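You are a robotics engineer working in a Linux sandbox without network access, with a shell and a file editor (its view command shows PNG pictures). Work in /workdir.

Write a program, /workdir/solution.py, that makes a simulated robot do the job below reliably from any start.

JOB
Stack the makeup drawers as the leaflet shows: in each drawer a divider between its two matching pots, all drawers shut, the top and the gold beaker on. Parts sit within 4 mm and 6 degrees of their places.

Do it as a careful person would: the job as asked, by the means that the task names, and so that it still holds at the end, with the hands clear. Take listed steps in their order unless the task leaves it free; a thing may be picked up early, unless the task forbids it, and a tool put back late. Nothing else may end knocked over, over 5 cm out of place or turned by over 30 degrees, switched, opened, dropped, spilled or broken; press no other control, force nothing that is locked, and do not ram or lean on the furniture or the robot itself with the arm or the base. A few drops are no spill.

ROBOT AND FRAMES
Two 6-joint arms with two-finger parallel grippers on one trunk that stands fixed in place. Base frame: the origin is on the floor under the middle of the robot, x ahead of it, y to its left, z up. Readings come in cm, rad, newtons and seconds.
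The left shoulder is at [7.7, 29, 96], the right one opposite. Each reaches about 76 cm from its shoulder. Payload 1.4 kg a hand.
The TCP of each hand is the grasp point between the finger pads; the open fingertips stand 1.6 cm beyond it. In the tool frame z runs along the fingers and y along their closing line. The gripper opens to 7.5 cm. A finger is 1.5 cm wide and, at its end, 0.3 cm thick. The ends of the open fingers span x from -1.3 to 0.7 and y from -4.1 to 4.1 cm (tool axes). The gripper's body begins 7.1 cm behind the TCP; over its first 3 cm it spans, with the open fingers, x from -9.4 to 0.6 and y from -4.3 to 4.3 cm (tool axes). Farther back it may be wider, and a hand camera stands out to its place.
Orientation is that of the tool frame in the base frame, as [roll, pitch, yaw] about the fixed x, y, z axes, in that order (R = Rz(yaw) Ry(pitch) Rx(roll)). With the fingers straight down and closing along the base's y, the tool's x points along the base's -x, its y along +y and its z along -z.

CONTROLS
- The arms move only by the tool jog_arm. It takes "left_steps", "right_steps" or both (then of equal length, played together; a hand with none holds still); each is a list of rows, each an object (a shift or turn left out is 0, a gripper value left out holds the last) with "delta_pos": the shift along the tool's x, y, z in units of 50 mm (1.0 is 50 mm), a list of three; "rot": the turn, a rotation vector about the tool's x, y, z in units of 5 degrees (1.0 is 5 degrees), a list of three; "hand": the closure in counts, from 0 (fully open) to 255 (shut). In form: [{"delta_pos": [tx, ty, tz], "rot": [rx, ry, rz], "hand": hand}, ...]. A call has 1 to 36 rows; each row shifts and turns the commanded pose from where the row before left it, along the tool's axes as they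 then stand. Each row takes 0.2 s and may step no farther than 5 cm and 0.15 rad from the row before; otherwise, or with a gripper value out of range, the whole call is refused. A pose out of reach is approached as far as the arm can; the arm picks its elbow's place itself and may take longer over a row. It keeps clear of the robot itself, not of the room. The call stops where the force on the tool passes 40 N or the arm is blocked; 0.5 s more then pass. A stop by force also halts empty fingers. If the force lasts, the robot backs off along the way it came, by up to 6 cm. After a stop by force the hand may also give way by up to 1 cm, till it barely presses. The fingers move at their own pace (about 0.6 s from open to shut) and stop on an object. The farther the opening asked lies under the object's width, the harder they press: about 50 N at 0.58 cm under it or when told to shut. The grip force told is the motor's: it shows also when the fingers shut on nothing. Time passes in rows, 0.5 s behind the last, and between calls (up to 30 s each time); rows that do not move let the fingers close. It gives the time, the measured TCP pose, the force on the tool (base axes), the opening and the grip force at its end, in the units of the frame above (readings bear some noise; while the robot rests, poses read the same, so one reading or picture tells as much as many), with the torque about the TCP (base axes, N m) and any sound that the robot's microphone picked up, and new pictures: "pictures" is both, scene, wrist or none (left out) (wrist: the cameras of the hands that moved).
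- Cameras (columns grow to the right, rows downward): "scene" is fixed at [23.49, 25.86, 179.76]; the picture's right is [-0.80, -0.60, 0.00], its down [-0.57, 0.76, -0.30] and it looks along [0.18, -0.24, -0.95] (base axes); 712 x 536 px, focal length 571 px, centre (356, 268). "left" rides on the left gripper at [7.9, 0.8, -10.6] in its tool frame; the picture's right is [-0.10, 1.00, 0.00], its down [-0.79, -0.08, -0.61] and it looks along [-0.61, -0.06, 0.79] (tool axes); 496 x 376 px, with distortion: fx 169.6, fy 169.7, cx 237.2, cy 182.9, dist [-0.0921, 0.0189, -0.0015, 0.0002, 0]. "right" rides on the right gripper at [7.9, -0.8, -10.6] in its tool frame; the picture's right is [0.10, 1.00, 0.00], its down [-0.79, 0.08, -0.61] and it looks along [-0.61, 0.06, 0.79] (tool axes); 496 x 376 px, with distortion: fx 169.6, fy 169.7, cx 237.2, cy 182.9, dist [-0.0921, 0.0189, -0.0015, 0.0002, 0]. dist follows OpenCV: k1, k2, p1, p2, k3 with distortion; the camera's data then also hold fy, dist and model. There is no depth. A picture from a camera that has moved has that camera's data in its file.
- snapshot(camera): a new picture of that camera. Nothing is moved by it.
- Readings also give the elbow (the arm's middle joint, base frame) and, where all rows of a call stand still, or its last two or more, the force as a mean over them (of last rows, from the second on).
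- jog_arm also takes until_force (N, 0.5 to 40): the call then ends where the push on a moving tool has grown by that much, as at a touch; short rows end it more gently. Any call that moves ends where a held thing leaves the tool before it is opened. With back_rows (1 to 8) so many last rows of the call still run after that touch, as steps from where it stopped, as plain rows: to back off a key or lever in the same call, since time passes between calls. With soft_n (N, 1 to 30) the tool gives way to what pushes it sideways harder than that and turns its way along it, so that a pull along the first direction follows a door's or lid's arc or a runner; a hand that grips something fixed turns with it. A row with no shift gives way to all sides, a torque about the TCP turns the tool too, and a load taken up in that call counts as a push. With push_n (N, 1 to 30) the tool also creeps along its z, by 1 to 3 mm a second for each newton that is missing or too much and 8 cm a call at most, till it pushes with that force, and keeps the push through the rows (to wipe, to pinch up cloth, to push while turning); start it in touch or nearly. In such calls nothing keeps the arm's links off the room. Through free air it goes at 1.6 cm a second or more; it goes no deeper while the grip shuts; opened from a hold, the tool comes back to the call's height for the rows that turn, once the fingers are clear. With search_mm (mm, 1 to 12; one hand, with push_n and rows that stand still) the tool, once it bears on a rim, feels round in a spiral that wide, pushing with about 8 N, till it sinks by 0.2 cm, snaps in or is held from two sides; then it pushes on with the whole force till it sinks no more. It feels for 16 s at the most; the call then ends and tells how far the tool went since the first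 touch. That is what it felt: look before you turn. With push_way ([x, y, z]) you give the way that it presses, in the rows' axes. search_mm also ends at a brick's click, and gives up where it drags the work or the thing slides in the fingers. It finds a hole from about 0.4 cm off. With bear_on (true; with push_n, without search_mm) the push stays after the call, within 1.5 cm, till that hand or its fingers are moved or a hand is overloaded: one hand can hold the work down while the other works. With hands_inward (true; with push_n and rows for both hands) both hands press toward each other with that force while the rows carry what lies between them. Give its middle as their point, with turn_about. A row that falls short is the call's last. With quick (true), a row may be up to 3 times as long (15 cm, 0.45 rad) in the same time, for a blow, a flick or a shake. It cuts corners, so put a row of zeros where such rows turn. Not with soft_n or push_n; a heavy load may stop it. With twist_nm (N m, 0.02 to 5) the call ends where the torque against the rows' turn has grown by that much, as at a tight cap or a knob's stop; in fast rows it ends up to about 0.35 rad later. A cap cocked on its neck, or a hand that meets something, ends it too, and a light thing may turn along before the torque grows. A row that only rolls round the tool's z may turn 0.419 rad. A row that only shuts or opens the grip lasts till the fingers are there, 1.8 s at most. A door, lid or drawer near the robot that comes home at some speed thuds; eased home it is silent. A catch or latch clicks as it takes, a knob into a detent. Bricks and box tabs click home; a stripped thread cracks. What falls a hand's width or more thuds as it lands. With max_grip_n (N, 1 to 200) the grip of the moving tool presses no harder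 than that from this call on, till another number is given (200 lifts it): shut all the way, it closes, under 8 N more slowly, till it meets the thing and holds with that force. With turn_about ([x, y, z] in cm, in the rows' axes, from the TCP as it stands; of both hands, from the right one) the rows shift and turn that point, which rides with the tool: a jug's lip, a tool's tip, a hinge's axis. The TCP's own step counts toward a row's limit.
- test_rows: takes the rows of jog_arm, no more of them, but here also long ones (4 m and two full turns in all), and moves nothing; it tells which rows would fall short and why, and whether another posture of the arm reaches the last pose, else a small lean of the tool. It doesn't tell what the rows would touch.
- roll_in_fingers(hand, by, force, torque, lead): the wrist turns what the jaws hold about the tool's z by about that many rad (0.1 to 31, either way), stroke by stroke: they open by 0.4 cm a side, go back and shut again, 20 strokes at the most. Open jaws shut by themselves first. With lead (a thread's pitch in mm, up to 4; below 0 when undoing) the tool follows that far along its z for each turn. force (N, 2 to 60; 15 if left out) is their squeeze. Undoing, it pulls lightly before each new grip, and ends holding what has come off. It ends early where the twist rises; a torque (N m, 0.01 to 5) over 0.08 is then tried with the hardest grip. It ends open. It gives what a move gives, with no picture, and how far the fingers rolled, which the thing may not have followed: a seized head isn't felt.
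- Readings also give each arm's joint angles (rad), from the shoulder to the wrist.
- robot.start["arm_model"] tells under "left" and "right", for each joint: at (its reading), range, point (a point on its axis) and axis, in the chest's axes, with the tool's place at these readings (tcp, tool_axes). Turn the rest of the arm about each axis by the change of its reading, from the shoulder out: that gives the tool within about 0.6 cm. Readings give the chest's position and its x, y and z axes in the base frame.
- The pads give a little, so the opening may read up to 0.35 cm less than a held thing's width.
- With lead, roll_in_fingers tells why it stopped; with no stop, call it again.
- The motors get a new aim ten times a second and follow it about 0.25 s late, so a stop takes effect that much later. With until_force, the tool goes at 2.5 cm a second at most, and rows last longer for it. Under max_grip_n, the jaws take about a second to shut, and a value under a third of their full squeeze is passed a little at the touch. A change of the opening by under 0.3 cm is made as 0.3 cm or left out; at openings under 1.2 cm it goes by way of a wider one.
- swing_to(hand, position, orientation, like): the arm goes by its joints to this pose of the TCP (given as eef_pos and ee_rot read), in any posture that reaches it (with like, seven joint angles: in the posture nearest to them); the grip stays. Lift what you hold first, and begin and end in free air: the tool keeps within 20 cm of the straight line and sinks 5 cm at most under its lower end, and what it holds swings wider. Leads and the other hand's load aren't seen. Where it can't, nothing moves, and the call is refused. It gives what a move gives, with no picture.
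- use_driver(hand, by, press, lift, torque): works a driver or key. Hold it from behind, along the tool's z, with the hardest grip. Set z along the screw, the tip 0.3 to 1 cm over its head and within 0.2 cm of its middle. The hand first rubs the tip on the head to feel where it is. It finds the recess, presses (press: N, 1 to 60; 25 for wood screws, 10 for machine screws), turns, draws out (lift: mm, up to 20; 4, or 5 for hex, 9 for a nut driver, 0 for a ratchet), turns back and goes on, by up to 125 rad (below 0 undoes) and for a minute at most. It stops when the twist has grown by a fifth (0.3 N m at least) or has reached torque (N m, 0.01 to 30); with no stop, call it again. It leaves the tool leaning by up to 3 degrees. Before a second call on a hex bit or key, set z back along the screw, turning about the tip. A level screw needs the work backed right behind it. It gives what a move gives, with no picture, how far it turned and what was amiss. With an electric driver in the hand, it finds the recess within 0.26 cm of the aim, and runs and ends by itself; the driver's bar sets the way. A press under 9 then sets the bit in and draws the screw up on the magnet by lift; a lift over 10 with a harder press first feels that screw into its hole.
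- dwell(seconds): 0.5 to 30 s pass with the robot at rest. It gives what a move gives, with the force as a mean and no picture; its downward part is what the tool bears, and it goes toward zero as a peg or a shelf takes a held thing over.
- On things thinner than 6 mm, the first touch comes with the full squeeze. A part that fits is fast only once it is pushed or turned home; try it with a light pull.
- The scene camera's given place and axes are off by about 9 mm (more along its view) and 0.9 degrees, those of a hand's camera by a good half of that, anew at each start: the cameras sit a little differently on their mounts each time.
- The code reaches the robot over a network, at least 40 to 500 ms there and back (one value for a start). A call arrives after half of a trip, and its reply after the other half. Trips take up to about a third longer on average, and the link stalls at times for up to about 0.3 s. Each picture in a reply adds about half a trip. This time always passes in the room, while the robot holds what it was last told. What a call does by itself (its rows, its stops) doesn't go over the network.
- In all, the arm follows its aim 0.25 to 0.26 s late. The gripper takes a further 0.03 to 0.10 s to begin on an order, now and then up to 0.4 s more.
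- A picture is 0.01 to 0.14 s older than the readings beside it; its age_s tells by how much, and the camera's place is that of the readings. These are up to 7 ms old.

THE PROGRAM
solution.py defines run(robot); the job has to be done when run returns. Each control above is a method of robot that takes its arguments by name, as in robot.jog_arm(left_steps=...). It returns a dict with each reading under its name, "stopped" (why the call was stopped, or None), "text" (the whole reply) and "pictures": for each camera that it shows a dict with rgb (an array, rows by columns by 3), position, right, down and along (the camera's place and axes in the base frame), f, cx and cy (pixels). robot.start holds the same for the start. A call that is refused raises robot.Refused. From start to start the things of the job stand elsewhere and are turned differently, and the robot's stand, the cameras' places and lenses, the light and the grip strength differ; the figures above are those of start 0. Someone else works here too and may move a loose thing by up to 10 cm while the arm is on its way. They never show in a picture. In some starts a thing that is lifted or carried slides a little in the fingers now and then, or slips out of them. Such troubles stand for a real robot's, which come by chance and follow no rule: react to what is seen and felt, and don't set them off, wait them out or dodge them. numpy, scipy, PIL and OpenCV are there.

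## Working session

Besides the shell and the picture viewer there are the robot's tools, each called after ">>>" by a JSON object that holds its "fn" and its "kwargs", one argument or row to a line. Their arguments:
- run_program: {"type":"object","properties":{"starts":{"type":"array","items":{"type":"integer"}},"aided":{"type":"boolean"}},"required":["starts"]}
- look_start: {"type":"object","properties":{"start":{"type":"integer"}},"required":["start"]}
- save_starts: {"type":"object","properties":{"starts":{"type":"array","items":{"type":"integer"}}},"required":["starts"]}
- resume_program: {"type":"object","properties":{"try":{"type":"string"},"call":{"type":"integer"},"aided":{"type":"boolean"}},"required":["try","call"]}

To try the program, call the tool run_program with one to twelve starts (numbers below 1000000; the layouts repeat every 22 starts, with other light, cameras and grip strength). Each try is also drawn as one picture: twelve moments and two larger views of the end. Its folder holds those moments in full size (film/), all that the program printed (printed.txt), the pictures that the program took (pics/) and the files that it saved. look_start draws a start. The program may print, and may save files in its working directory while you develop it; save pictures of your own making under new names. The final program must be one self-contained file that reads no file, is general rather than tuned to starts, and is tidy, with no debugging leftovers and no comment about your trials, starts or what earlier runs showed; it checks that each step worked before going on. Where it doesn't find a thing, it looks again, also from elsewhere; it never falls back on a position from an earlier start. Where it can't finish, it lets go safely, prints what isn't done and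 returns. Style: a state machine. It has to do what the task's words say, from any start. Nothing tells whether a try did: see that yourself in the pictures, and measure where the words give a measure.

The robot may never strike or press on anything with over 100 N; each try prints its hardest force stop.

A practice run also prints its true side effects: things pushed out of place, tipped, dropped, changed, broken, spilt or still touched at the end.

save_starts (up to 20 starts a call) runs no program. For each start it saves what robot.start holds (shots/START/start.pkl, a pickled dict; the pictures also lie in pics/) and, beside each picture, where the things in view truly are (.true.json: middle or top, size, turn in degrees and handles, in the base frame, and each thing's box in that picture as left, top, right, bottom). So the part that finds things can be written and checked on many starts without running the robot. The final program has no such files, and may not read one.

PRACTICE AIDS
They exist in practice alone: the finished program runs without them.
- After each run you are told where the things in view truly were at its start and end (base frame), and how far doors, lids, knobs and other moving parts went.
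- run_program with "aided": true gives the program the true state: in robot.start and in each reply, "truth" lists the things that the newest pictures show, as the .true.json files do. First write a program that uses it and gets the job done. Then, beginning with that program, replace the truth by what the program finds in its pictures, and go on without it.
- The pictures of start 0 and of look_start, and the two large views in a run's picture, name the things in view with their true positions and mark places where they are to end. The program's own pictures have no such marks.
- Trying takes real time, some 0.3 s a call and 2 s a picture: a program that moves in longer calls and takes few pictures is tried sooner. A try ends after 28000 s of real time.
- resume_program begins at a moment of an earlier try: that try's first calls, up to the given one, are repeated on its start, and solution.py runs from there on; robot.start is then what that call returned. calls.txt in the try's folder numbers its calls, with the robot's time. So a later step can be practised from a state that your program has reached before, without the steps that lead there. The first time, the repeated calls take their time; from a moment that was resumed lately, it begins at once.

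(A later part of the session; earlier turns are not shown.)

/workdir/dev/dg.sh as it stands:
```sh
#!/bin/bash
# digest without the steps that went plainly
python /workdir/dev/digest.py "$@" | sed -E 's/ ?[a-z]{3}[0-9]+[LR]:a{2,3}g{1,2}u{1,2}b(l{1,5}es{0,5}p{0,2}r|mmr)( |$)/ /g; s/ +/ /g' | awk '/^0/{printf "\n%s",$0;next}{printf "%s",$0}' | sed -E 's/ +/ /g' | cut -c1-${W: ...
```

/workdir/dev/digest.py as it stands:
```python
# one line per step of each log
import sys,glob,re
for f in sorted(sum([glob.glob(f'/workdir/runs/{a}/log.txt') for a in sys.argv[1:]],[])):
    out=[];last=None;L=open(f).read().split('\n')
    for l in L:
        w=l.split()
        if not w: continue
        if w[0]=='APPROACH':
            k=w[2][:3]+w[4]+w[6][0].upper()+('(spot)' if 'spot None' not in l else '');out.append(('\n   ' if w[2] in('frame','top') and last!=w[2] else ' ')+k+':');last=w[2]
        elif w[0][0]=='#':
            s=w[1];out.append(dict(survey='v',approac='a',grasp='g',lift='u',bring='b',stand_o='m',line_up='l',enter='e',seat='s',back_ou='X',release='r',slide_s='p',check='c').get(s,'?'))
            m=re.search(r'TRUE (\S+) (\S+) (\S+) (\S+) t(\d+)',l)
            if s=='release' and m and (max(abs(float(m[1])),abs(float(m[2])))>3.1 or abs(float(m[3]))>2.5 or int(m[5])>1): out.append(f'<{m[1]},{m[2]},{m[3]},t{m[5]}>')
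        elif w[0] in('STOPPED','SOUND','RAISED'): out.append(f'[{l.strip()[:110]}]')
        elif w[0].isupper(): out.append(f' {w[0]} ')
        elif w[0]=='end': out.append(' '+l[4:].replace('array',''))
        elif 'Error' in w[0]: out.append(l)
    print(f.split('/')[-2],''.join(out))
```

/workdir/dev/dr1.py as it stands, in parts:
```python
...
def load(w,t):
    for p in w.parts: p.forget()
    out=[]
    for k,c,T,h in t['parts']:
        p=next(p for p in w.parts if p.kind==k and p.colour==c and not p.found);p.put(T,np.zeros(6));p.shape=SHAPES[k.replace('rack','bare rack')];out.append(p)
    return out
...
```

>>> {"fn": "run_program", "kwargs": {
  "starts": [184,185,186,187,188,189,190,191,192,193,194,195],
  "aided": true
}}

```text
start 184: the program ran to its end; ended at 854 s after 266 calls; force stops 0; side effects: none; picture: runs/025_start184/film.png
truly, at the start (base frame, cm): drawer tower base middle [58.4, -4.7, 78.1], turned 113.0 degrees; makeup drawer middle [50.7, 35.5, 76.6], turned -90.0 degrees; drawer divider middle [55.0, -17.0, 76.7], turned -90.0 degrees; face balm pot middle [39.0, -16.0, 76.1], turned -90.0 degrees; face balm pot middle [44.7, -23.8, 76.1], turned 171.0 degrees; stacking frame middle [64.0, 18.0, 77.5], turned -90.0 degrees; makeup drawer middle [51.5, 18.0, 76.6], turned -90.0 degrees; drawer divider middle [55.0, -21.0, 76.7], turned -90.0 degrees; eye shadow pot middle [39.0, -30.0, 76.1], turned -90.0 degrees; eye shadow pot middle [46.0, -16.0, 76.1], turned -90.0 degrees; stacking frame middle [33.3, 14.6, 77.4], turned 167.0 degrees; makeup drawer middle [37.3, 32.3, 76.6], turned -40.0 degrees; drawer divider middle [55.0, -25.0, 76.7], turned -90.0 degrees; lip balm pot middle [39.0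, -23.0, 76.1], turned -90.0 degrees; lip balm pot middle [46.0, -30.0, 76.1], turned -90.0 degrees; tower top middle [64.0, 35.5, 76.7], turned -90.0 degrees
truly, at the end (base frame, cm): drawer tower base middle [40.5, -2.2, 78.1], turned -89.0 degrees; makeup drawer middle [39.4, -2.3, 78.3], turned -89.0 degrees; drawer divider middle [40.4, -2.1, 87.6], turned -88.0 degrees; stacking frame middle [40.6, -2.2, 87.9], turned -89.0 degrees; makeup drawer middle [39.5, -2.1, 82.9], turned -89.0 degrees; drawer divider middle [40.3, -2.1, 83.0], turned -88.0 degrees; eye shadow pot middle [40.2, 0.8, 82.8], turned 10.0 degrees; eye shadow pot middle [40.4, -4.8, 82.8], turned -10.0 degrees; stacking frame middle [40.5, -2.2, 83.3], turned -89.0 degrees; makeup drawer middle [39.5, -2.2, 87.5], turned -89.0 degrees; drawer divider middle [40.2, -2.3, 78.4], turned -89.0 degrees; lip balm pot middle [40.3, 0.8, 87.4], turned -16.0 degrees; lip balm pot middle [40.3, -5.1, 87.4], turned 16.0 degrees; tower top middle [40.6, -2.2, 91.7], turned -89.0 degrees; brush beaker middle [40.5, 1.1, 93.9], turned -46.0 degrees; divider holder middle [55.0, -21.0, 75.4], turned -90.0 degrees

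start 185: the program ran to its end; ended at 908 s after 284 calls; force stops 0; side effects: none; picture: runs/025_start185/film.png
truly, at the start (base frame, cm): drawer tower base middle [59.1, -3.7, 78.1], turned -125.0 degrees; makeup drawer middle [51.7, 35.8, 76.6], turned -90.0 degrees; drawer divider middle [55.7, -16.7, 76.7], turned -90.0 degrees; face balm pot middle [39.7, -15.6, 76.1], turned -90.0 degrees; face balm pot middle [46.7, -22.7, 76.1], turned -90.0 degrees; stacking frame middle [64.9, 18.2, 77.5], turned -90.0 degrees; makeup drawer middle [52.4, 18.3, 76.6], turned -90.0 degrees; drawer divider middle [55.7, -20.7, 76.7], turned -90.0 degrees; eye shadow pot middle [39.6, -29.6, 76.1], turned -90.0 degrees; eye shadow pot middle [48.5, -16.9, 76.1], turned 1.0 degrees; stacking frame middle [33.8, 14.0, 77.3], turned -91.0 degrees; makeup drawer middle [39.9, 35.9, 76.6], turned -90.0 degrees; drawer divider middle [55.7, -24.7, 76.7], turned -90.0 degrees; lip balm pot middle [41.3, -21.4, 76.1], turned -169.0 degrees; lip balm pot middle [46.6, -29.7, 76.1], turned -90.0 degrees; tower top middle [65.0, 35.7, 76.7], turned -90.0 degrees
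truly, at the end (base frame, cm): drawer tower base middle [46.2, -1.8, 78.1], turned -105.0 degrees; makeup drawer middle [45.2, -1.6, 78.3], turned -105.0 degrees; drawer divider middle [46.1, -1.7, 87.6], turned -105.0 degrees; stacking frame middle [46.3, -1.7, 87.9], turned -105.0 degrees; makeup drawer middle [45.3, -1.4, 82.9], turned -105.0 degrees; stacking frame middle [46.3, -1.7, 83.3], turned -105.0 degrees; makeup drawer middle [45.3, -1.4, 87.5], turned -105.0 degrees; drawer divider middle [46.1, -1.6, 83.0], turned -105.0 degrees; tower top middle [46.3, -1.7, 91.7], turned -105.0 degrees; brush beaker middle [47.1, 1.6, 93.9], turned -66.0 degrees; divider holder middle [55.6, -21.1, 75.4], turned -91.0 degrees

start 186: the program ran to its end; ended at 1118 s after 349 calls; force stops 0; side effects: none; picture: runs/025_start186/film.png
truly, at the start (base frame, cm): drawer tower base middle [50.9, -14.5, 78.1], turned 87.0 degrees; makeup drawer middle [50.3, 24.6, 76.6], turned -89.0 degrees; drawer divider middle [55.4, -27.8, 76.7], turned -89.0 degrees; face balm pot middle [39.6, -25.2, 76.1], turned -143.0 degrees; face balm pot middle [46.4, -33.9, 76.1], turned -89.0 degrees; stacking frame middle [65.0, 7.6, 77.5], turned 112.0 degrees; makeup drawer middle [51.4, 7.1, 76.6], turned -89.0 degrees; drawer divider middle [55.4, -31.8, 76.7], turned -89.0 degrees; eye shadow pot middle [39.5, -41.0, 76.1], turned -89.0 degrees; eye shadow pot middle [46.3, -26.9, 76.1], turned -89.0 degrees; stacking frame middle [34.3, 9.8, 77.5], turned -16.0 degrees; makeup drawer middle [38.4, 22.5, 76.6], turned -180.0 degrees; drawer divider middle [55.5, -35.8, 76.7], turned -89.0 degrees; lip balm pot middle [39.4, -34.0, 76.1], turned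 -89.0 degrees; lip balm pot middle [46.5, -40.9, 76.1], turned -89.0 degrees; tower top middle [63.6, 24.8, 76.7], turned -89.0 degrees
truly, at the end (base frame, cm): drawer tower base middle [44.0, -11.0, 78.1], turned 179.0 degrees; makeup drawer middle [44.1, -10.0, 78.3], turned 179.0 degrees; drawer divider middle [55.4, -27.7, 76.7], turned -89.0 degrees; face balm pot middle [46.8, -11.2, 78.2], turned -152.0 degrees; face balm pot middle [41.1, -11.2, 78.2], turned -80.0 degrees; stacking frame middle [44.1, -11.0, 83.3], turned 179.0 degrees; makeup drawer middle [44.1, -9.7, 82.9], turned 179.0 degrees; drawer divider middle [44.1, -10.7, 78.4], turned 179.0 degrees; eye shadow pot middle [41.1, -12.0, 82.8], turned -57.0 degrees; eye shadow pot middle [46.8, -11.5, 82.8], turned -94.0 degrees; stacking frame middle [44.5, -14.7, 88.0], turned -170.0 degrees; makeup drawer middle [40.7, 7.2, 76.6], turned 179.0 degrees; drawer divider middle [44.2, -10.4, 83.0], turned 179.0 degrees; lip balm pot middle [39.5, -34.0, 76.1], turned -89.0 degrees; lip balm pot middle [46.6, -40.9, 76.1], turned -89.0 degrees; tower top middle [63.7, 24.8, 76.7], turned -89.0 degrees
Not done: pink drawer at 11 cm, white divider at 11 cm, pink pot at 11 cm, pink pot at 11 cm, wood top at 15 cm, gold beaker at 16 cm

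start 187: the program ran to its end; ended at 859 s after 267 calls; force stops 0; side effects: none; picture: runs/025_start187/film.png
truly, at the start (base frame, cm): drawer tower base middle [33.4, 8.1, 78.0], turned 132.0 degrees; makeup drawer middle [51.2, 46.1, 76.6], turned -91.0 degrees; drawer divider middle [54.7, -6.4, 76.7], turned -91.0 degrees; face balm pot middle [38.7, -5.2, 76.1], turned -91.0 degrees; face balm pot middle [46.0, -13.0, 76.1], turned 138.0 degrees; stacking frame middle [64.2, 28.4, 77.5], turned -91.0 degrees; makeup drawer middle [51.4, 24.6, 76.6], turned 174.0 degrees; drawer divider middle [54.6, -10.4, 76.7], turned -91.0 degrees; eye shadow pot middle [38.5, -19.2, 76.1], turned -91.0 degrees; eye shadow pot middle [45.7, -5.3, 76.1], turned -91.0 degrees; stacking frame middle [39.2, 28.8, 77.5], turned -91.0 degrees; makeup drawer middle [39.4, 46.3, 76.6], turned -91.0 degrees; drawer divider middle [54.6, -14.4, 76.7], turned -91.0 degrees; lip balm pot middle [38.6, -12.2, 76.1], turned -91.0 degrees; lip balm pot middle [45.5, -19.3, 76.1], turned -91.0 degrees; tower top middle [64.5, 45.9, 76.7], turned -91.0 degrees
truly, at the end (base frame, cm): drawer tower base middle [44.3, 7.8, 78.1], turned -180.0 degrees; makeup drawer middle [44.2, 8.8, 78.3], turned -180.0 degrees; stacking frame middle [44.3, 7.7, 83.3], turned -180.0 degrees; makeup drawer middle [44.3, 8.8, 82.9], turned -180.0 degrees; stacking frame middle [44.2, 7.7, 87.9], turned -179.0 degrees; makeup drawer middle [44.3, 8.8, 87.5], turned -179.0 degrees; lip balm pot middle [47.1, 8.0, 87.4], turned -46.0 degrees; lip balm pot middle [41.4, 8.0, 87.4], turned -108.0 degrees; tower top middle [44.3, 7.7, 91.7], turned -179.0 degrees; brush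 beaker middle [47.6, 7.8, 93.9], turned 72.0 degrees

start 188: the program ran to its end; ended at 1017 s after 304 calls; force stops 0; side effects: none; picture: runs/025_start188/film.png
truly, at the start (base frame, cm): drawer tower base middle [65.5, -7.5, 78.1], turned -96.0 degrees; makeup drawer middle [53.0, 29.5, 76.6], turned -88.0 degrees; drawer divider middle [59.0, -22.8, 76.7], turned -88.0 degrees; face balm pot middle [41.2, -23.3, 76.1], turned 47.0 degrees; face balm pot middle [50.3, -29.1, 76.1], turned -88.0 degrees; stacking frame middle [68.3, 10.6, 77.5], turned 90.0 degrees; makeup drawer middle [54.4, 12.1, 76.6], turned -88.0 degrees; drawer divider middle [59.2, -26.8, 76.7], turned -88.0 degrees; eye shadow pot middle [43.5, -36.3, 76.1], turned -88.0 degrees; eye shadow pot middle [48.1, -22.3, 76.1], turned 52.0 degrees; stacking frame middle [39.8, 14.0, 77.5], turned 30.0 degrees; makeup drawer middle [41.2, 29.1, 76.6], turned -88.0 degrees; drawer divider middle [59.3, -30.8, 76.7], turned -88.0 degrees; lip balm pot middle [43.3, -29.3, 76.1], turned -88.0 degrees; lip balm pot middle [50.5, -36.1, 76.1], turned -88.0 degrees; tower top middle [66.3, 30.0, 76.7], turned -88.0 degrees
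truly, at the end (base frame, cm): drawer tower base middle [44.1, -6.9, 78.1], turned -88.0 degrees; makeup drawer middle [43.0, -6.9, 78.3], turned -88.0 degrees; stacking frame middle [44.1, -6.9, 87.9], turned -89.0 degrees; makeup drawer middle [43.0, -6.8, 82.9], turned -89.0 degrees; drawer divider middle [43.8, -6.8, 83.0], turned -89.0 degrees; eye shadow pot middle [44.0, -9.8, 82.8], turned 48.0 degrees; eye shadow pot middle [43.7, -4.0, 82.8], turned 125.0 degrees; stacking frame middle [44.1, -6.9, 83.3], turned -89.0 degrees; makeup drawer middle [43.0, -6.9, 87.5], turned -89.0 degrees; drawer divider middle [43.9, -6.9, 87.6], turned -89.0 degrees; lip balm pot middle [43.8, -4.1, 87.4], turned 8.0 degrees; lip balm pot middle [43.8, -9.8, 87.4], turned -40.0 degrees; tower top middle [44.1, -6.8, 91.7], turned -89.0 degrees; brush beaker middle [44.1, -3.6, 93.9], turned 117.0 degrees; divider holder middle [59.2, -26.6, 75.4], turned -90.0 degrees

start 189: the program ran to its end; ended at 782 s after 250 calls; force stops 0; side effects: none; picture: runs/025_start189/film.png
truly, at the start (base frame, cm): drawer tower base middle [62.6, -1.0, 78.1], turned 162.0 degrees; makeup drawer middle [50.7, 35.5, 76.6], turned -90.0 degrees; drawer divider middle [55.0, -17.0, 76.7], turned -90.0 degrees; face balm pot middle [37.8, -17.2, 76.1], turned 104.0 degrees; face balm pot middle [46.0, -23.0, 76.1], turned -90.0 degrees; stacking frame middle [64.0, 18.0, 77.5], turned -90.0 degrees; makeup drawer middle [51.5, 18.0, 76.6], turned -90.0 degrees; drawer divider middle [55.0, -21.0, 76.7], turned -90.0 degrees; eye shadow pot middle [39.0, -30.0, 76.1], turned -90.0 degrees; eye shadow pot middle [46.0, -16.0, 76.1], turned -90.0 degrees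; stacking frame middle [33.1, 11.0, 77.4], turned 5.0 degrees; makeup drawer middle [38.9, 35.5, 76.6], turned -90.0 degrees; drawer divider middle [55.0, -25.0, 76.7], turned -90.0 degrees; lip balm pot middle [39.0, -23.0, 76.1], turned -90.0 degrees; lip balm pot middle [46.0, -30.0, 76.1], turned -90.0 degrees; tower top middle [64.0, 35.5, 76.7], turned -90.0 degrees
truly, at the end (base frame, cm): drawer tower base middle [40.8, -4.3, 78.1], turned -89.0 degrees; makeup drawer middle [39.8, -4.2, 78.3], turned -89.0 degrees; drawer divider middle [40.6, -4.2, 78.4], turned -89.0 degrees; stacking frame middle [40.9, -4.3, 87.9], turned -90.0 degrees; makeup drawer middle [39.7, -4.3, 82.9], turned -89.0 degrees; drawer divider middle [40.7, -4.2, 87.6], turned -90.0 degrees; eye shadow pot middle [40.5, -1.3, 82.8], turned -2.0 degrees; eye shadow pot middle [40.5, -7.1, 82.8], turned 41.0 degrees; stacking frame middle [40.8, -4.3, 83.3], turned -90.0 degrees; makeup drawer middle [39.8, -4.2, 87.5], turned -90.0 degrees; drawer divider middle [40.5, -4.3, 83.0], turned -89.0 degrees; lip balm pot middle [40.6, -1.3, 87.4], turned -17.0 degrees; lip balm pot middle [40.6, -7.0, 87.4], turned 14.0 degrees; tower top middle [40.9, -4.3, 91.7], turned -90.0 degrees; brush beaker middle [40.9, -1.1, 93.9], turned -55.0 degrees; divider holder middle [55.0, -21.2, 75.4], turned -90.0 degrees

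start 190: the program ran to its end; ended at 783 s after 252 calls; force stops 0; side effects: none; picture: runs/025_start190/film.png
truly, at the start (base frame, cm): drawer tower base middle [58.8, -1.7, 78.1], turned -102.0 degrees; makeup drawer middle [50.9, 33.1, 76.6], turned -89.0 degrees; drawer divider middle [55.9, -19.3, 76.7], turned -89.0 degrees; face balm pot middle [39.9, -18.5, 76.1], turned -89.0 degrees; face balm pot middle [46.9, -25.4, 76.1], turned -89.0 degrees; stacking frame middle [64.4, 15.8, 77.5], turned -89.0 degrees; makeup drawer middle [51.9, 15.7, 76.6], turned -89.0 degrees; drawer divider middle [55.9, -23.3, 76.7], turned -89.0 degrees; eye shadow pot middle [40.0, -32.5, 76.1], turned -89.0 degrees; eye shadow pot middle [46.9, -18.4, 76.1], turned -89.0 degrees; stacking frame middle [34.8, 12.6, 77.5], turned -88.0 degrees; makeup drawer middle [39.1, 33.0, 76.6], turned -89.0 degrees; drawer divider middle [56.0, -27.3, 76.7], turned -89.0 degrees; lip balm pot middle [38.3, -26.5, 76.1], turned 150.0 degrees; lip balm pot middle [46.9, -33.5, 76.1], turned 24.0 degrees; tower top middle [64.2, 33.3, 76.7], turned -89.0 degrees
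truly, at the end (base frame, cm): drawer tower base middle [46.2, -2.5, 78.1], turned -105.0 degrees; makeup drawer middle [45.1, -2.3, 78.3], turned -105.0 degrees; drawer divider middle [46.1, -2.3, 87.6], turned -105.0 degrees; stacking frame middle [46.2, -2.5, 83.3], turned -105.0 degrees; makeup drawer middle [45.2, -2.3, 82.9], turned -105.0 degrees; stacking frame middle [46.3, -2.4, 87.9], turned -105.0 degrees; makeup drawer middle [45.2, -2.1, 87.5], turned -105.0 degrees; drawer divider middle [46.0, -2.5, 83.0], turned -105.0 degrees; lip balm pot middle [46.8, 0.6, 87.4], turned -137.0 degrees; lip balm pot middle [45.3, -5.0, 87.4], turned 56.0 degrees; tower top middle [46.3, -2.5, 91.7], turned -105.0 degrees; brush beaker middle [47.2, 0.7, 93.9], turned -44.0 degrees; divider holder middle [55.9, -23.2, 75.4], turned -90.0 degrees

start 191: the program ran to its end; ended at 874 s after 280 calls; force stops 0; side effects: none; picture: runs/025_start191/film.png
truly, at the start (base frame, cm): drawer tower base middle [66.8, -3.8, 78.1], turned 2.0 degrees; makeup drawer middle [55.1, 29.9, 76.6], turned -90.0 degrees; drawer divider middle [59.1, -22.6, 76.7], turned -90.0 degrees; face balm pot middle [43.1, -21.5, 76.1], turned -90.0 degrees; face balm pot middle [50.1, -28.5, 76.1], turned -90.0 degrees; stacking frame middle [68.3, 12.4, 77.5], turned -90.0 degrees; makeup drawer middle [54.1, 14.0, 76.6], turned -92.0 degrees; drawer divider middle [59.1, -26.6, 76.7], turned -90.0 degrees; eye shadow pot middle [43.0, -35.5, 76.1], turned -90.0 degrees; eye shadow pot middle [50.1, -21.5, 76.1], turned -90.0 degrees; stacking frame middle [39.8, 9.8, 77.5], turned 71.0 degrees; makeup drawer middle [43.3, 30.0, 76.6], turned -90.0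 degrees; drawer divider middle [59.1, -30.6, 76.7], turned -90.0 degrees; lip balm pot middle [41.5, -29.4, 76.1], turned 138.0 degrees; lip balm pot middle [50.0, -35.5, 76.1], turned -90.0 degrees; tower top middle [68.4, 29.9, 76.7], turned -90.0 degrees
truly, at the end (base frame, cm): drawer tower base middle [46.1, -9.3, 78.1], turned -90.0 degrees; makeup drawer middle [45.1, -9.4, 78.3], turned -90.0 degrees; stacking frame middle [46.2, -9.4, 87.9], turned -90.0 degrees; makeup drawer middle [45.1, -9.4, 82.9], turned -90.0 degrees; drawer divider middle [46.0, -9.4, 83.0], turned -90.0 degrees; eye shadow pot middle [46.0, -6.5, 82.8], turned 13.0 degrees; eye shadow pot middle [45.9, -12.2, 82.8], turned -96.0 degrees; stacking frame middle [46.2, -9.4, 83.3], turned -90.0 degrees; makeup drawer middle [45.2, -9.4, 87.5], turned -90.0 degrees; drawer divider middle [45.9, -9.3, 87.6], turned -90.0 degrees; lip balm pot middle [45.9, -12.3, 87.4], turned -135.0 degrees; lip balm pot middle [45.9, -6.4, 87.4], turned 21.0 degrees; tower top middle [46.3, -9.3, 91.7], turned -90.0 degrees; brush beaker middle [46.3, -6.0, 93.9], turned 164.0 degrees

start 192: the program ran to its end; ended at 849 s after 254 calls; force stops 0; side effects: none; picture: runs/025_start192/film.png
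truly, at the start (base frame, cm): drawer tower base middle [56.1, -3.3, 78.1], turned 59.0 degrees; makeup drawer middle [47.4, 35.9, 76.6], turned -91.0 degrees; drawer divider middle [51.2, -16.7, 76.7], turned -91.0 degrees; face balm pot middle [35.3, -15.5, 76.1], turned -91.0 degrees; face balm pot middle [42.2, -22.6, 76.1], turned -91.0 degrees; stacking frame middle [60.1, 15.4, 77.5], turned -92.0 degrees; makeup drawer middle [48.1, 18.4, 76.6], turned -91.0 degrees; drawer divider middle [51.2, -20.7, 76.7], turned -91.0 degrees; eye shadow pot middle [35.1, -29.5, 76.1], turned -91.0 degrees; eye shadow pot middle [42.3, -15.6, 76.1], turned -91.0 degrees; stacking frame middle [33.8, 16.2, 77.5], turned -40.0 degrees; makeup drawer middle [35.6, 36.0, 76.6], turned -91.0 degrees; drawer divider middle [51.2, -24.7, 76.7], turned -91.0 degrees; lip balm pot middle [35.2, -22.5, 76.1], turned -91.0 degrees; lip balm pot middle [42.1, -29.6, 76.1], turned -91.0 degrees; tower top middle [61.9, 34.9, 76.7], turned 111.0 degrees
truly, at the end (base frame, cm): drawer tower base middle [40.9, -2.8, 78.1], turned -15.0 degrees; makeup drawer middle [40.6, -3.8, 78.3], turned -15.0 degrees; drawer divider middle [40.8, -3.0, 78.4], turned -15.0 degrees; face balm pot middle [43.6, -3.9, 78.2], turned -137.0 degrees; face balm pot middle [37.9, -2.4, 78.2], turned -123.0 degrees; stacking frame middle [40.8, -2.8, 87.9], turned -15.0 degrees; makeup drawer middle [40.6, -3.9, 82.9], turned -15.0 degrees; drawer divider middle [40.8, -3.0, 83.0], turned -15.0 degrees; eye shadow pot middle [37.9, -2.3, 82.8], turned -116.0 degrees; eye shadow pot middle [43.7, -3.8, 82.8], turned -118.0 degrees; stacking frame middle [40.9, -2.8, 83.3], turned -15.0 degrees;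 makeup drawer middle [40.6, -3.9, 87.5], turned -14.0 degrees; drawer divider middle [40.8, -3.1, 87.6], turned -14.0 degrees; lip balm pot middle [38.0, -2.4, 87.4], turned -114.0 degrees; lip balm pot middle [43.6, -3.9, 87.4], turned -154.0 degrees; tower top middle [40.8, -2.8, 91.7], turned -15.0 degrees

start 193: the program ran to its end; ended at 801 s after 246 calls; force stops 0; side effects: none; picture: runs/025_start193/film.png
truly, at the start (base frame, cm): drawer tower base middle [58.7, 0.4, 78.1], turned -153.0 degrees; makeup drawer middle [50.0, 34.3, 76.6], turned -89.0 degrees; drawer divider middle [55.4, -18.1, 76.7], turned -89.0 degrees; face balm pot middle [39.4, -17.4, 76.1], turned -89.0 degrees; face balm pot middle [46.5, -24.3, 76.1], turned -89.0 degrees; stacking frame middle [63.6, 17.1, 77.5], turned -89.0 degrees; makeup drawer middle [51.1, 16.8, 76.6], turned -89.0 degrees; drawer divider middle [55.5, -22.1, 76.7], turned -89.0 degrees; eye shadow pot middle [39.7, -31.4, 76.1], turned -89.0 degrees; eye shadow pot middle [46.4, -17.3, 76.1], turned -89.0 degrees; stacking frame middle [37.4, 10.1, 77.5], turned -75.0 degrees; makeup drawer middle [38.2, 34.0, 76.6], turned -89.0 degrees; drawer divider middle [55.5, -26.1, 76.7], turned -89.0 degrees; lip balm pot middle [39.5, -24.4, 76.1], turned -89.0 degrees; lip balm pot middle [46.6, -31.3, 76.1], turned -89.0 degrees; tower top middle [63.3, 34.6, 76.7], turned -89.0 degrees
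truly, at the end (base frame, cm): drawer tower base middle [44.6, -4.0, 78.1], turned -164.0 degrees; makeup drawer middle [44.4, -3.0, 78.3], turned -164.0 degrees; stacking frame middle [44.6, -4.0, 83.3], turned -164.0 degrees; makeup drawer middle [44.3, -3.0, 82.9], turned -164.0 degrees; stacking frame middle [44.7, -4.1, 87.9], turned -164.0 degrees; makeup drawer middle [44.4, -3.0, 87.5], turned -164.0 degrees; tower top middle [44.6, -4.1, 91.7], turned -164.0 degrees; brush beaker middle [47.9, -3.1, 93.9], turned -61.0 degrees; divider holder middle [55.5, -22.1, 75.4], turned -89.0 degrees

start 194: the program ran to its end; ended at 803 s after 254 calls; force stops 0; side effects: none; picture: runs/025_start194/film.png
truly, at the start (base frame, cm): drawer tower base middle [55.5, -6.1, 78.1], turned -46.0 degrees; makeup drawer middle [46.4, 30.1, 76.6], turned -91.0 degrees; drawer divider middle [50.0, -22.5, 76.7], turned -91.0 degrees; face balm pot middle [34.0, -21.3, 76.1], turned -91.0 degrees; face balm pot middle [42.5, -29.7, 76.1], turned -159.0 degrees; stacking frame middle [59.4, 12.4, 77.5], turned -91.0 degrees; makeup drawer middle [46.9, 12.6, 76.6], turned -91.0 degrees; drawer divider middle [50.0, -26.5, 76.7], turned -91.0 degrees; eye shadow pot middle [33.9, -35.3, 76.1], turned -91.0 degrees; eye shadow pot middle [41.0, -21.4, 76.1], turned -91.0 degrees; stacking frame middle [29.7, 13.8, 77.5], turned 127.0 degrees; makeup drawer middle [34.6, 30.2, 76.6], turned -91.0 degrees; drawer divider middle [49.9, -30.5, 76.7], turned -91.0 degrees; lip balm pot middle [33.9, -28.3, 76.1], turned -91.0 degrees; lip balm pot middle [40.9, -35.4, 76.1], turned -91.0 degrees; tower top middle [59.7, 29.9, 76.7], turned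 -91.0 degrees
truly, at the end (base frame, cm): drawer tower base middle [39.3, -5.6, 78.1], turned -90.0 degrees; makeup drawer middle [38.2, -5.6, 78.3], turned -90.0 degrees; drawer divider middle [39.1, -5.5, 78.4], turned -90.0 degrees; stacking frame middle [39.4, -5.5, 87.9], turned -91.0 degrees; makeup drawer middle [38.3, -5.6, 82.9], turned -91.0 degrees; drawer divider middle [39.1, -5.6, 83.0], turned -91.0 degrees; eye shadow pot middle [39.1, -2.7, 82.8], turned 15.0 degrees; stacking frame middle [39.3, -5.6, 83.3], turned -91.0 degrees; makeup drawer middle [38.3, -5.5, 87.5], turned -91.0 degrees; drawer divider middle [39.2, -5.5, 87.6], turned -90.0 degrees; lip balm pot middle [39.0, -8.3, 87.4], turned 11.0 degrees; tower top middle [39.4, -5.6, 91.7], turned -91.0 degrees; brush beaker middle [39.5, -2.2, 93.9], turned -79.0 degrees; divider holder middle [50.0, -26.4, 75.4], turned -91.0 degrees; red t-shirt middle [55.3, 51.4, 78.4], its own corners (two of the hem, then the upper outer ends) [[56.0, 42.0, 74.3], [53.4, 52.4, 74.2], [68.1, 43.3, 75.2], [49.3, 44.5, 74.1]], the middle of its top edge [58.4, 62.4, 74.5], 12% lying open

start 195: the program ran to its end; ended at 841 s after 255 calls; force stops 0; side effects: none; picture: runs/025_start195/film.png
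truly, at the start (base frame, cm): drawer tower base middle [52.1, 1.2, 78.1], turned -6.0 degrees; makeup drawer middle [52.0, 33.9, 76.6], turned -91.0 degrees; drawer divider middle [55.7, -18.6, 76.7], turned -91.0 degrees; face balm pot middle [39.7, -17.4, 76.1], turned -91.0 degrees; face balm pot middle [48.2, -24.1, 76.1], turned -149.0 degrees; stacking frame middle [65.1, 16.3, 77.5], turned -91.0 degrees; makeup drawer middle [52.6, 16.4, 76.6], turned -91.0 degrees; drawer divider middle [55.6, -22.6, 76.7], turned -91.0 degrees; eye shadow pot middle [39.5, -31.4, 76.1], turned -91.0 degrees; eye shadow pot middle [46.7, -17.5, 76.1], turned -91.0 degrees; stacking frame middle [38.7, 18.1, 77.5], turned 9.0 degrees; makeup drawer middle [40.2, 34.1, 76.6], turned -91.0 degrees; drawer divider middle [55.6, -26.6, 76.7], turned -91.0 degrees; lip balm pot middle [39.6, -24.4, 76.1], turned -91.0 degrees; lip balm pot middle [47.4, -30.9, 76.1], turned 167.0 degrees; tower top middle [65.3, 33.8, 76.7], turned -91.0 degrees
truly, at the end (base frame, cm): drawer tower base middle [42.3, -2.2, 78.1], turned -91.0 degrees; makeup drawer middle [41.2, -2.2, 78.3], turned -91.0 degrees; drawer divider middle [42.1, -2.2, 83.0], turned -91.0 degrees; stacking frame middle [42.3, -2.2, 87.9], turned -92.0 degrees; makeup drawer middle [41.3, -2.1, 82.9], turned -91.0 degrees; drawer divider middle [42.0, -2.2, 78.4], turned -90.0 degrees; stacking frame middle [42.3, -2.2, 83.3], turned -91.0 degrees; makeup drawer middle [41.3, -2.1, 87.5], turned -92.0 degrees; drawer divider middle [42.1, -2.0, 87.6], turned -92.0 degrees; lip balm pot middle [42.1, 1.0, 87.4], turned -59.0 degrees; lip balm pot middle [42.0, -5.0, 87.4], turned -105.0 degrees; tower top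 middle [42.4, -2.1, 91.7], turned -92.0 degrees; brush beaker middle [42.5, 1.2, 93.9], turned -65.0 degrees; divider holder middle [55.6, -22.5, 75.4], turned -91.0 degrees
```

```bash
cd /workdir/dev; W=420 ./dg.sh '025*' | sed -E 's/div[0-9]+[LR]:a+g+ubl+eesr ?//g; s/pot[0-9]+[LR]:aagubles+r ?//g; s/ FINISH cpu [0-9]+ site//; s/v{8,}//'; grep -n 'wood frame at 10' ../runs/025_start186/log.txt | cut -c1-150
```

```text
025_start184  bas0L(spot):aaguubmmr c fra6R:aagublllllller (([40.5, -2. ]), -90)
025_start185  pot2R:aaggublllessssssssr fra10L:aaagublllllleXllleXllllleXlllllller dra11L:aagggublllespr pot11R:aaaagublessssr (([46.5, -2. ]), -105)
025_start186  div2R:aagubleXlleesr fra6L:aaaagubllllllleXlllllleXllleXllller dra6L(spot):aagubmmr dra11L:aagubllllesssXl SET_ASIDE bmmr dra11L:aagublleXllleXleXleXllleX SET_ASIDE bmmr dra11R:aaaggubllleXllleXlleXleXleX SET_ASIDE bmmr dra11R:aagubllleXleXll DRAWER_OUT eXllleXlleX SET_ASIDE bmmr dra11R:aaaggublleXlleXleXleXleX SET_ASIDE bmmr GIVE_UP (([ 43.5, -10. ]), 180)
025_start187  div2R:aagublleXleesr fra10L:aagublllleXlllller bea16R:aagubllllller (([43.5, 8. ]), 180)
025_start188  div2R:aagubleXlleesr fra6R:aagubllllller fra10L(spot):a FIND_AGAIN ?????? fra10L(spot):aaggg RECOVER ? fra10L(spot):aaaguubmmr fra10L:aagublllllleXllllessr bea16R:a (([43.5, -8. ]), -90)
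025_start189  fra6R:aaaaggublller pot7R:aagubllessssssr top15L:aaaagublllller (([39., -4.]), -90)
025_start190  dra2L:aagggublllespr (([45., -2.]), -105)
025_start191  bas0R(spot):aaguubmmr dra11L:aaggg RECOVER ? pot11R:aagu[STOPPED stopped in row 10 (right hand): the held thing left the tool; the commanded pose is now the measured o][RAISED stopped in row 10 (right hand): the held] RECOVER FIND_DROPPED ? top15L:aagu DRAWER_OUT blllllller (([ 46.5, -10. ]), -90)
025_start192  fra10L(spot):aagggubmmr (([40.5, -4. ]), -15)
025_start193  fra6L:aagubllllller (([43.5, -4. ]), -165)
025_start194  (([39., -6.]), -90)
025_start195  fra10L:aaaaggubllller pot11R:aagg pot11R:a (([42., -2.]), -90)

165:APPROACH wood frame at 10 cm right at [33.74 10.84 74.81] lean 0 yaw -15 grip [-6.5  -1.1   3.54] tilt 0 cost 1.9 spot None
```

```bash
cd /workdir/runs; sed -n '165,186p' 025_start186/log.txt | cut -c1-175
```

```text
APPROACH wood frame at 10 cm right at [33.74 10.84 74.81] lean 0 yaw -15 grip [-6.5  -1.1   3.54] tilt 0 cost 1.9 spot None
 #185 approac r w2.89 Fz-2 off0.5 T@g 1.2 3.8 58.3/0.6 0.2 -0.1 | fr*52
 #186 approac r w2.89 Fz0 off0.2 T@g 0.3 -0.5 31.1/-0.2 0.2 -0.0 | fr*53 dr33
 #187 grasp r w2.89 Fz2 off0.6 T@g 0.3 0.8 2.8/0.5 0.2 0.0 | fr*54
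 #188 grasp r w2.89 Fz-0 off0.4 T@g -0.3 -1.4 0.7/-0.1 0.2 0.1 | fr*55
 #190 lift r w1.17 Fz-3 off-0.7 P@g 99.5 -205.3 -73.5/-0.3 -0.4 164.7 hand -1.2 0.4 0.1/0.3 -0.2 0.1 TRUE 100.6 -205.3 -74.0 165 t1 | fr*50
 #191 bring r w1.17 Fz-0 off-0.4 P@g -2.8 -2.6 28.1/0.5 0.9 0.1 hand -1.2 0.6 -0.2/0.2 -0.2 0.1 TRUE -3.0 -2.1 27.0 -0 t1 | fr*48 fr54
 #192 line_up r w1.17 Fz-1 off-0.5 P@g 1.4 0.2 15.0/0.2 0.1 0.0 TRUE 1.0 0.0 15.0 -0 t0 | fr*48 fr52
 #193 line_up r w1.17 Fz-2 off0.0 P@g 0.2 1.0 16.5/0.1 0.2 -0.1 TRUE -0.0 1.0 16.0 -0 t0 | fr*48 fr52
 #194 line_up r w1.17 Fz-0 off0.1 P@g -0.3 1.0 10.7/0.0 0.2 0.1 TRUE -0.0 1.0 11.0 -0 t0 | fr*48 fr54
 #195 line_up r w1.17 Fz-1 off-0.1 P@g 0.6 0.4 10.4/0.3 -0.2 0.1 TRUE 0.0 0.0 10.0 -0 t1 | fr*50 fr52
 #196 enter r w1.17 Fz2 off0.5 P@g -0.3 -0.4 -0.1/0.0 0.3 0.1 TRUE 0.0 0.0 0.0 -0 t0 | fr*50 fr59
 #198 release r w2.26 Fz-2 off0.3 P@g -0.0 -0.3 -1.2/-0.2 0.3 -0.0 TRUE 0.0 0.0 0.0 -0 t0 | fr*51 fr52
APPROACH pink drawer at 11 cm left at [37.6  22.98 74.75] lean 3 yaw -179 grip [ 3.39 -3.75  2.7 ] tilt 28 cost 1.3 spot None
 #200 approac l w1.85 Fz-0 off0.0 T@g 4.0 -4.2 55.4/0.1 0.0 0.2 | dr*50
 #201 approac l w1.85 Fz2 off0.2 T@g -0.3 -1.9 32.7/-0.1 -0.4 0.2 | dr*47
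 #202 grasp l w1.85 Fz2 off0.2 T@g 0.3 -0.5 -1.4/0.1 -0.1 0.1 | dr*44
 #204 lift l w0.23 Fz-2 off-0.6 P@g 55.5 -326.3 -77.9/-3.5 -0.3 0.5 hand 0.6 0.1 2.2/-0.2 0.2 -0.1 TRUE 61.7 -323.8 -77.5 1 t3 | dr*62
 #205 bring l w0.18 Fz-0 off-0.6 P@g 20.6 -8.9 57.3/-1.3 -16.5 -0.1 hand 9.2 0.1 -1.6/-0.8 15.9 0.0 TRUE 14.1 -11.8 37.5 -1 t28 | dr*4 fr29 fr27 dr31 ba27
 #206 line_up l w0.18 Fz-0 off-0.7 P@g -8.3 -3.4 38.8/-0.2 -6.6 -0.9 TRUE -0.7 -7.8 33.5 -0 t7 | dr*25 fr35 fr8 dr13 ba21 dr33
 #207 line_up l w0.18 Fz0 off-0.8 P@g -5.6 -7.4 50.2/-0.4 4.6 0.3 TRUE 3.0 -10.8 44.5 0 t5 | fr42 dr*55 fr22 dr16 ba30
 #208 line_up l w0.18 Fz-2 off-0.8 P@g -3.4 -6.0 50.6/-0.2 5.1 0.0 TRUE 2.8 -8.9 45.5 -1 t5 | fr40 dr*52 fr23 dr12 ba32
```

```bash
cd /workdir/runs; sed -n '187,212p' 025_start186/log.txt | cut -c1-165; python - <<'E'
import pickle
TR=pickle.load(open('025_start186/trace.pkl','rb'))[0]
last=None
for t in TR:
    if t['n']>=198 and t['truth']:
        f=[(tuple(x['centre']),x['yaw'],x['tilt']) for x in t['truth'] if x['name']=='stacking frame' and x['centre'][2]>86]
        if f and f!=last: print(t['n'],t['tag'],f); last=f
E
cd ../dev; python show.py '025_start186' 205 207 211 214
```

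```text
 #209 line_up l w0.18 Fz-2 off-0.7 P@g -2.1 -5.7 50.6/-0.2 5.1 0.0 TRUE 1.8 -8.8 45.5 -1 t5 | dr*58 fr41 fr21 dr7
 #210 enter l w0.18 Fz-0 off-0.1 P@g 2.3 -5.0 28.9/0.1 -0.0 -0.1 TRUE 0.0 -8.8 24.5 -0 t1 | dr*60 fr36 fr7 dr1 ba1
 #211 seat l w0.18 Fz5 off0.8 P@g 3.7 -0.0 15.0/0.7 2.0 -2.0 TRUE -0.8 -2.8 0.5 -0 t2 | fr35 dr*14 fr13 dr4 ba0 dr-2
 #212 seat l w0.21 Fz8 off1.8 P@g 3.0 1.6 15.1/0.8 1.6 -0.6 TRUE 0.0 -1.8 2.5 0 t2 | fr30 dr*72 fr13
 #213 seat l w0.21 Fz9 off2.6 P@g 3.2 1.4 15.4/0.6 1.8 -1.0 TRUE -1.0 -3.8 0.5 0 t3 | fr29 dr*71 fr14 ba2
 #214 back_ou l w0.21 Fz-2 off-1.2 P@g -2.5 2.1 43.8/0.2 -1.4 -1.6 hand 0.7 -1.4 18.2/1.0 28.0 2.3 TRUE 0.0 -8.8 36.5 0 t3 | dr*23 fr22 fr4
 #215 line_up l w0.21 Fz-4 off-1.1 P@g 1.0 5.5 65.0/0.5 -1.4 -2.1 TRUE 1.0 -9.8 56.5 0 t3 | dr*49 fr15
SET_ASIDE 
 #216 bring l w0.21 Fz-1 off-0.4 P@g 4.8 -4.9 19.3/-0.6 -0.9 0.2 hand 0.9 -1.5 18.2/1.1 27.8 2.3 | dr*49
 #217 stand_o l w0.21 Fz-0 off-0.1 P@g -0.6 -1.0 5.8/-0.5 -1.1 0.0 | dr*55
 #218 stand_o l w0.21 Fz3 off0.7 P@g -3.5 -0.1 0.6/-0.5 0.4 -0.4 | dr*59
 #220 release l w1.40 Fz-1 off-0.4 P@g 1.1 -1.3 0.4/-0.0 0.4 1.7 | dr*58
APPROACH pink drawer at 11 cm left at [43.13  7.61 74.84] lean 0 yaw 92 grip [ 3.39 -3.75  2.7 ] tilt 28 cost 1.6 spot None
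 #221 approac l w1.90 Fz0 off-0.1 T@g -2.9 -1.5 54.6/-0.2 0.7 -0.0 | dr*53
 #222 approac l w1.90 Fz0 off0.3 T@g 0.6 0.9 33.0/0.3 -0.2 0.1 | dr*54
 #223 grasp l w1.90 Fz2 off0.4 T@g -0.1 0.1 0.9/0.2 0.1 0.1 | dr*50 ba33
 #225 lift l w0.23 Fz-2 off-0.7 P@g 2.9 -179.8 -76.5/-0.5 -1.3 -88.8 hand -0.4 0.2 0.1/0.2 0.7 -0.1 TRUE -5.0 -191.7 -80.5 -89 t1 | dr*64
 #226 bring l w0.23 Fz-0 off-0.9 P@g -1.1 -2.2 67.2/0.3 -0.2 1.6 hand -0.5 0.2 0.5/0.3 0.5 -0.2 TRUE -4.0 -15.8 63.5 -0 t1 | dr*62 fr40 ba23
 #227 line_up l w0.23 Fz-1 off-0.8 P@g -1.0 -4.2 52.4/0.2 5.2 -0.3 TRUE -3.7 -18.8 48.5 -2 t5 | dr*62 fr28 fr34 dr32
 #228 line_up l w0.23 Fz-3 off-0.2 P@g -2.5 -3.9 54.5/0.2 5.1 -0.1 TRUE -5.7 -18.8 51.5 -2 t5 | dr*63 fr30
 #230 enter l w0.23 Fz1 off1.0 P@g -1.2 -0.4 40.6/0.8 1.1 -0.1 TRUE -4.1 -11.7 37.5 -2 t1 | dr*57 fr39
 #231 back_ou l w0.23 Fz-2 off-0.7 P@g -0.3 -2.0 48.2/0.4 0.6 0.0 hand -0.9 0.2 1.2/0.6 0.4 -0.1 TRUE -3.2 -13.7 44.5 -2 t0 | dr*62 fr35
 #232 line_up l w0.23 Fz0 off-0.8 P@g -1.7 -2.7 51.6/-0.1 4.7 -0.1 TRUE -4.2 -14.7 47.5 -2 t4 | dr*60 fr28
 #233 line_up l w0.23 Fz0 off-0.8 P@g -1.8 -2.6 51.4/0.2 5.1 -0.2 TRUE -4.2 -14.7 47.5 -2 t5 | dr*61 fr30
 #234 line_up l w0.23 Fz-2 off-0.2 P@g -1.6 -3.3 53.6/0.0 5.0 -0.1 TRUE -4.2 -15.7 49.5 -2 t5 | dr*62 fr30
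 #235 enter l w0.23 Fz2 off1.0 P@g -1.8 -1.6 40.2/0.8 1.2 0.0 TRUE -3.9 -13.8 37.5 -1 t1 | dr*61 fr37
198 release [((43.8, -11.1, 87.9), 179.0, 0)]
205 bring [((43.9, -11.8, 88.4), -180.0, 7)]
206 line_up [((44.3, -11.9, 88.3), 179.0, 8)]
207 line_up [((44.0, -11.9, 88.3), -180.0, 8)]
208 line_up [((43.8, -12.0, 88.3), -179.0, 8)]
209 line_up [((43.7, -12.0, 88.3), -179.0, 8)]
210 enter [((43.1, -12.3, 88.3), -180.0, 8)]
211 seat [((43.1, -12.0, 88.7), 179.0, 2)]
212 seat [((43.2, -12.1, 88.4), -180.0, 4)]
213 seat [((43.2, -12.2, 88.4), -180.0, 3)]
214 back_out [((43.1, -12.6, 88.2), 180.0, 8)]
215 line_up [((43.1, -12.6, 88.2), -180.0, 8)]
230 enter [((43.2, -12.3, 88.3), -179.0, 3)]
235 enter [((43.2, -12.3, 88.3), -180.0, 3)]
238 enter [((43.2, -12.4, 88.3), -180.0, 3)]
241 enter [((43.3, -12.4, 88.3), -179.0, 3)]
242 back_out [((43.2, -12.5, 88.3), -179.0, 4)]
246 enter [((43.3, -12.4, 88.3), -179.0, 3)]
250 stand_on_mat [((43.1, -12.8, 88.2), -180.0, 8)]
265 enter [((43.3, -12.5, 88.3), -180.0, 3)]
266 back_out [((43.1, -12.8, 88.2), -180.0, 8)]
270 enter [((43.3, -12.6, 88.3), -179.0, 3)]
271 back_out [((43.1, -12.9, 88.2), -179.0, 7)]
272 line_up [((43.1, -13.0, 88.2), -179.0, 8)]
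274 enter [((43.3, -12.6, 88.3), -179.0, 3)]
275 back_out [((43.2, -13.0, 88.2), -179.0, 8)]
277 enter [((43.3, -12.7, 88.3), -179.0, 4)]
278 back_out [((43.2, -13.1, 88.2), -179.0, 8)]
279 line_up [((43.3, -13.1, 88.2), -179.0, 8)]
280 enter [((43.8, -13.4, 88.2), -177.0, 7)]
281 back_out [((43.8, -13.5, 88.1), -177.0, 8)]
296 enter [((44.2, -13.6, 88.1), -176.0, 8)]
298 line_up [((44.2, -13.6, 88.1), -175.0, 8)]
299 enter [((44.2, -13.7, 88.1), -175.0, 7)]
300 back_out [((44.2, -13.7, 88.1), -175.0, 8)]
303 enter [((44.3, -13.9, 88.2), -174.0, 8)]
304 back_out [((44.4, -13.9, 88.1), -174.0, 8)]
305 line_up [((44.3, -14.0, 88.1), -174.0, 8)]
308 enter [((44.2, -14.1, 88.0), -173.0, 8)]
309 back_out [((44.2, -14.2, 88.0), -173.0, 8)]
312 enter [((44.3, -14.2, 88.0), -172.0, 8)]
313 back_out [((44.3, -14.3, 88.0), -172.0, 8)]
333 enter [((44.4, -14.3, 88.0), -172.0, 8)]
334 back_out [((44.4, -14.4, 88.0), -172.0, 8)]
336 enter [((44.5, -14.5, 88.0), -171.0, 8)]
339 enter [((44.4, -14.6, 88.0), -170.0, 8)]
340 back_out [((44.5, -14.6, 88.0), -170.0, 8)]
342 enter [((44.5, -14.7, 88.0), -170.0, 8)]
```

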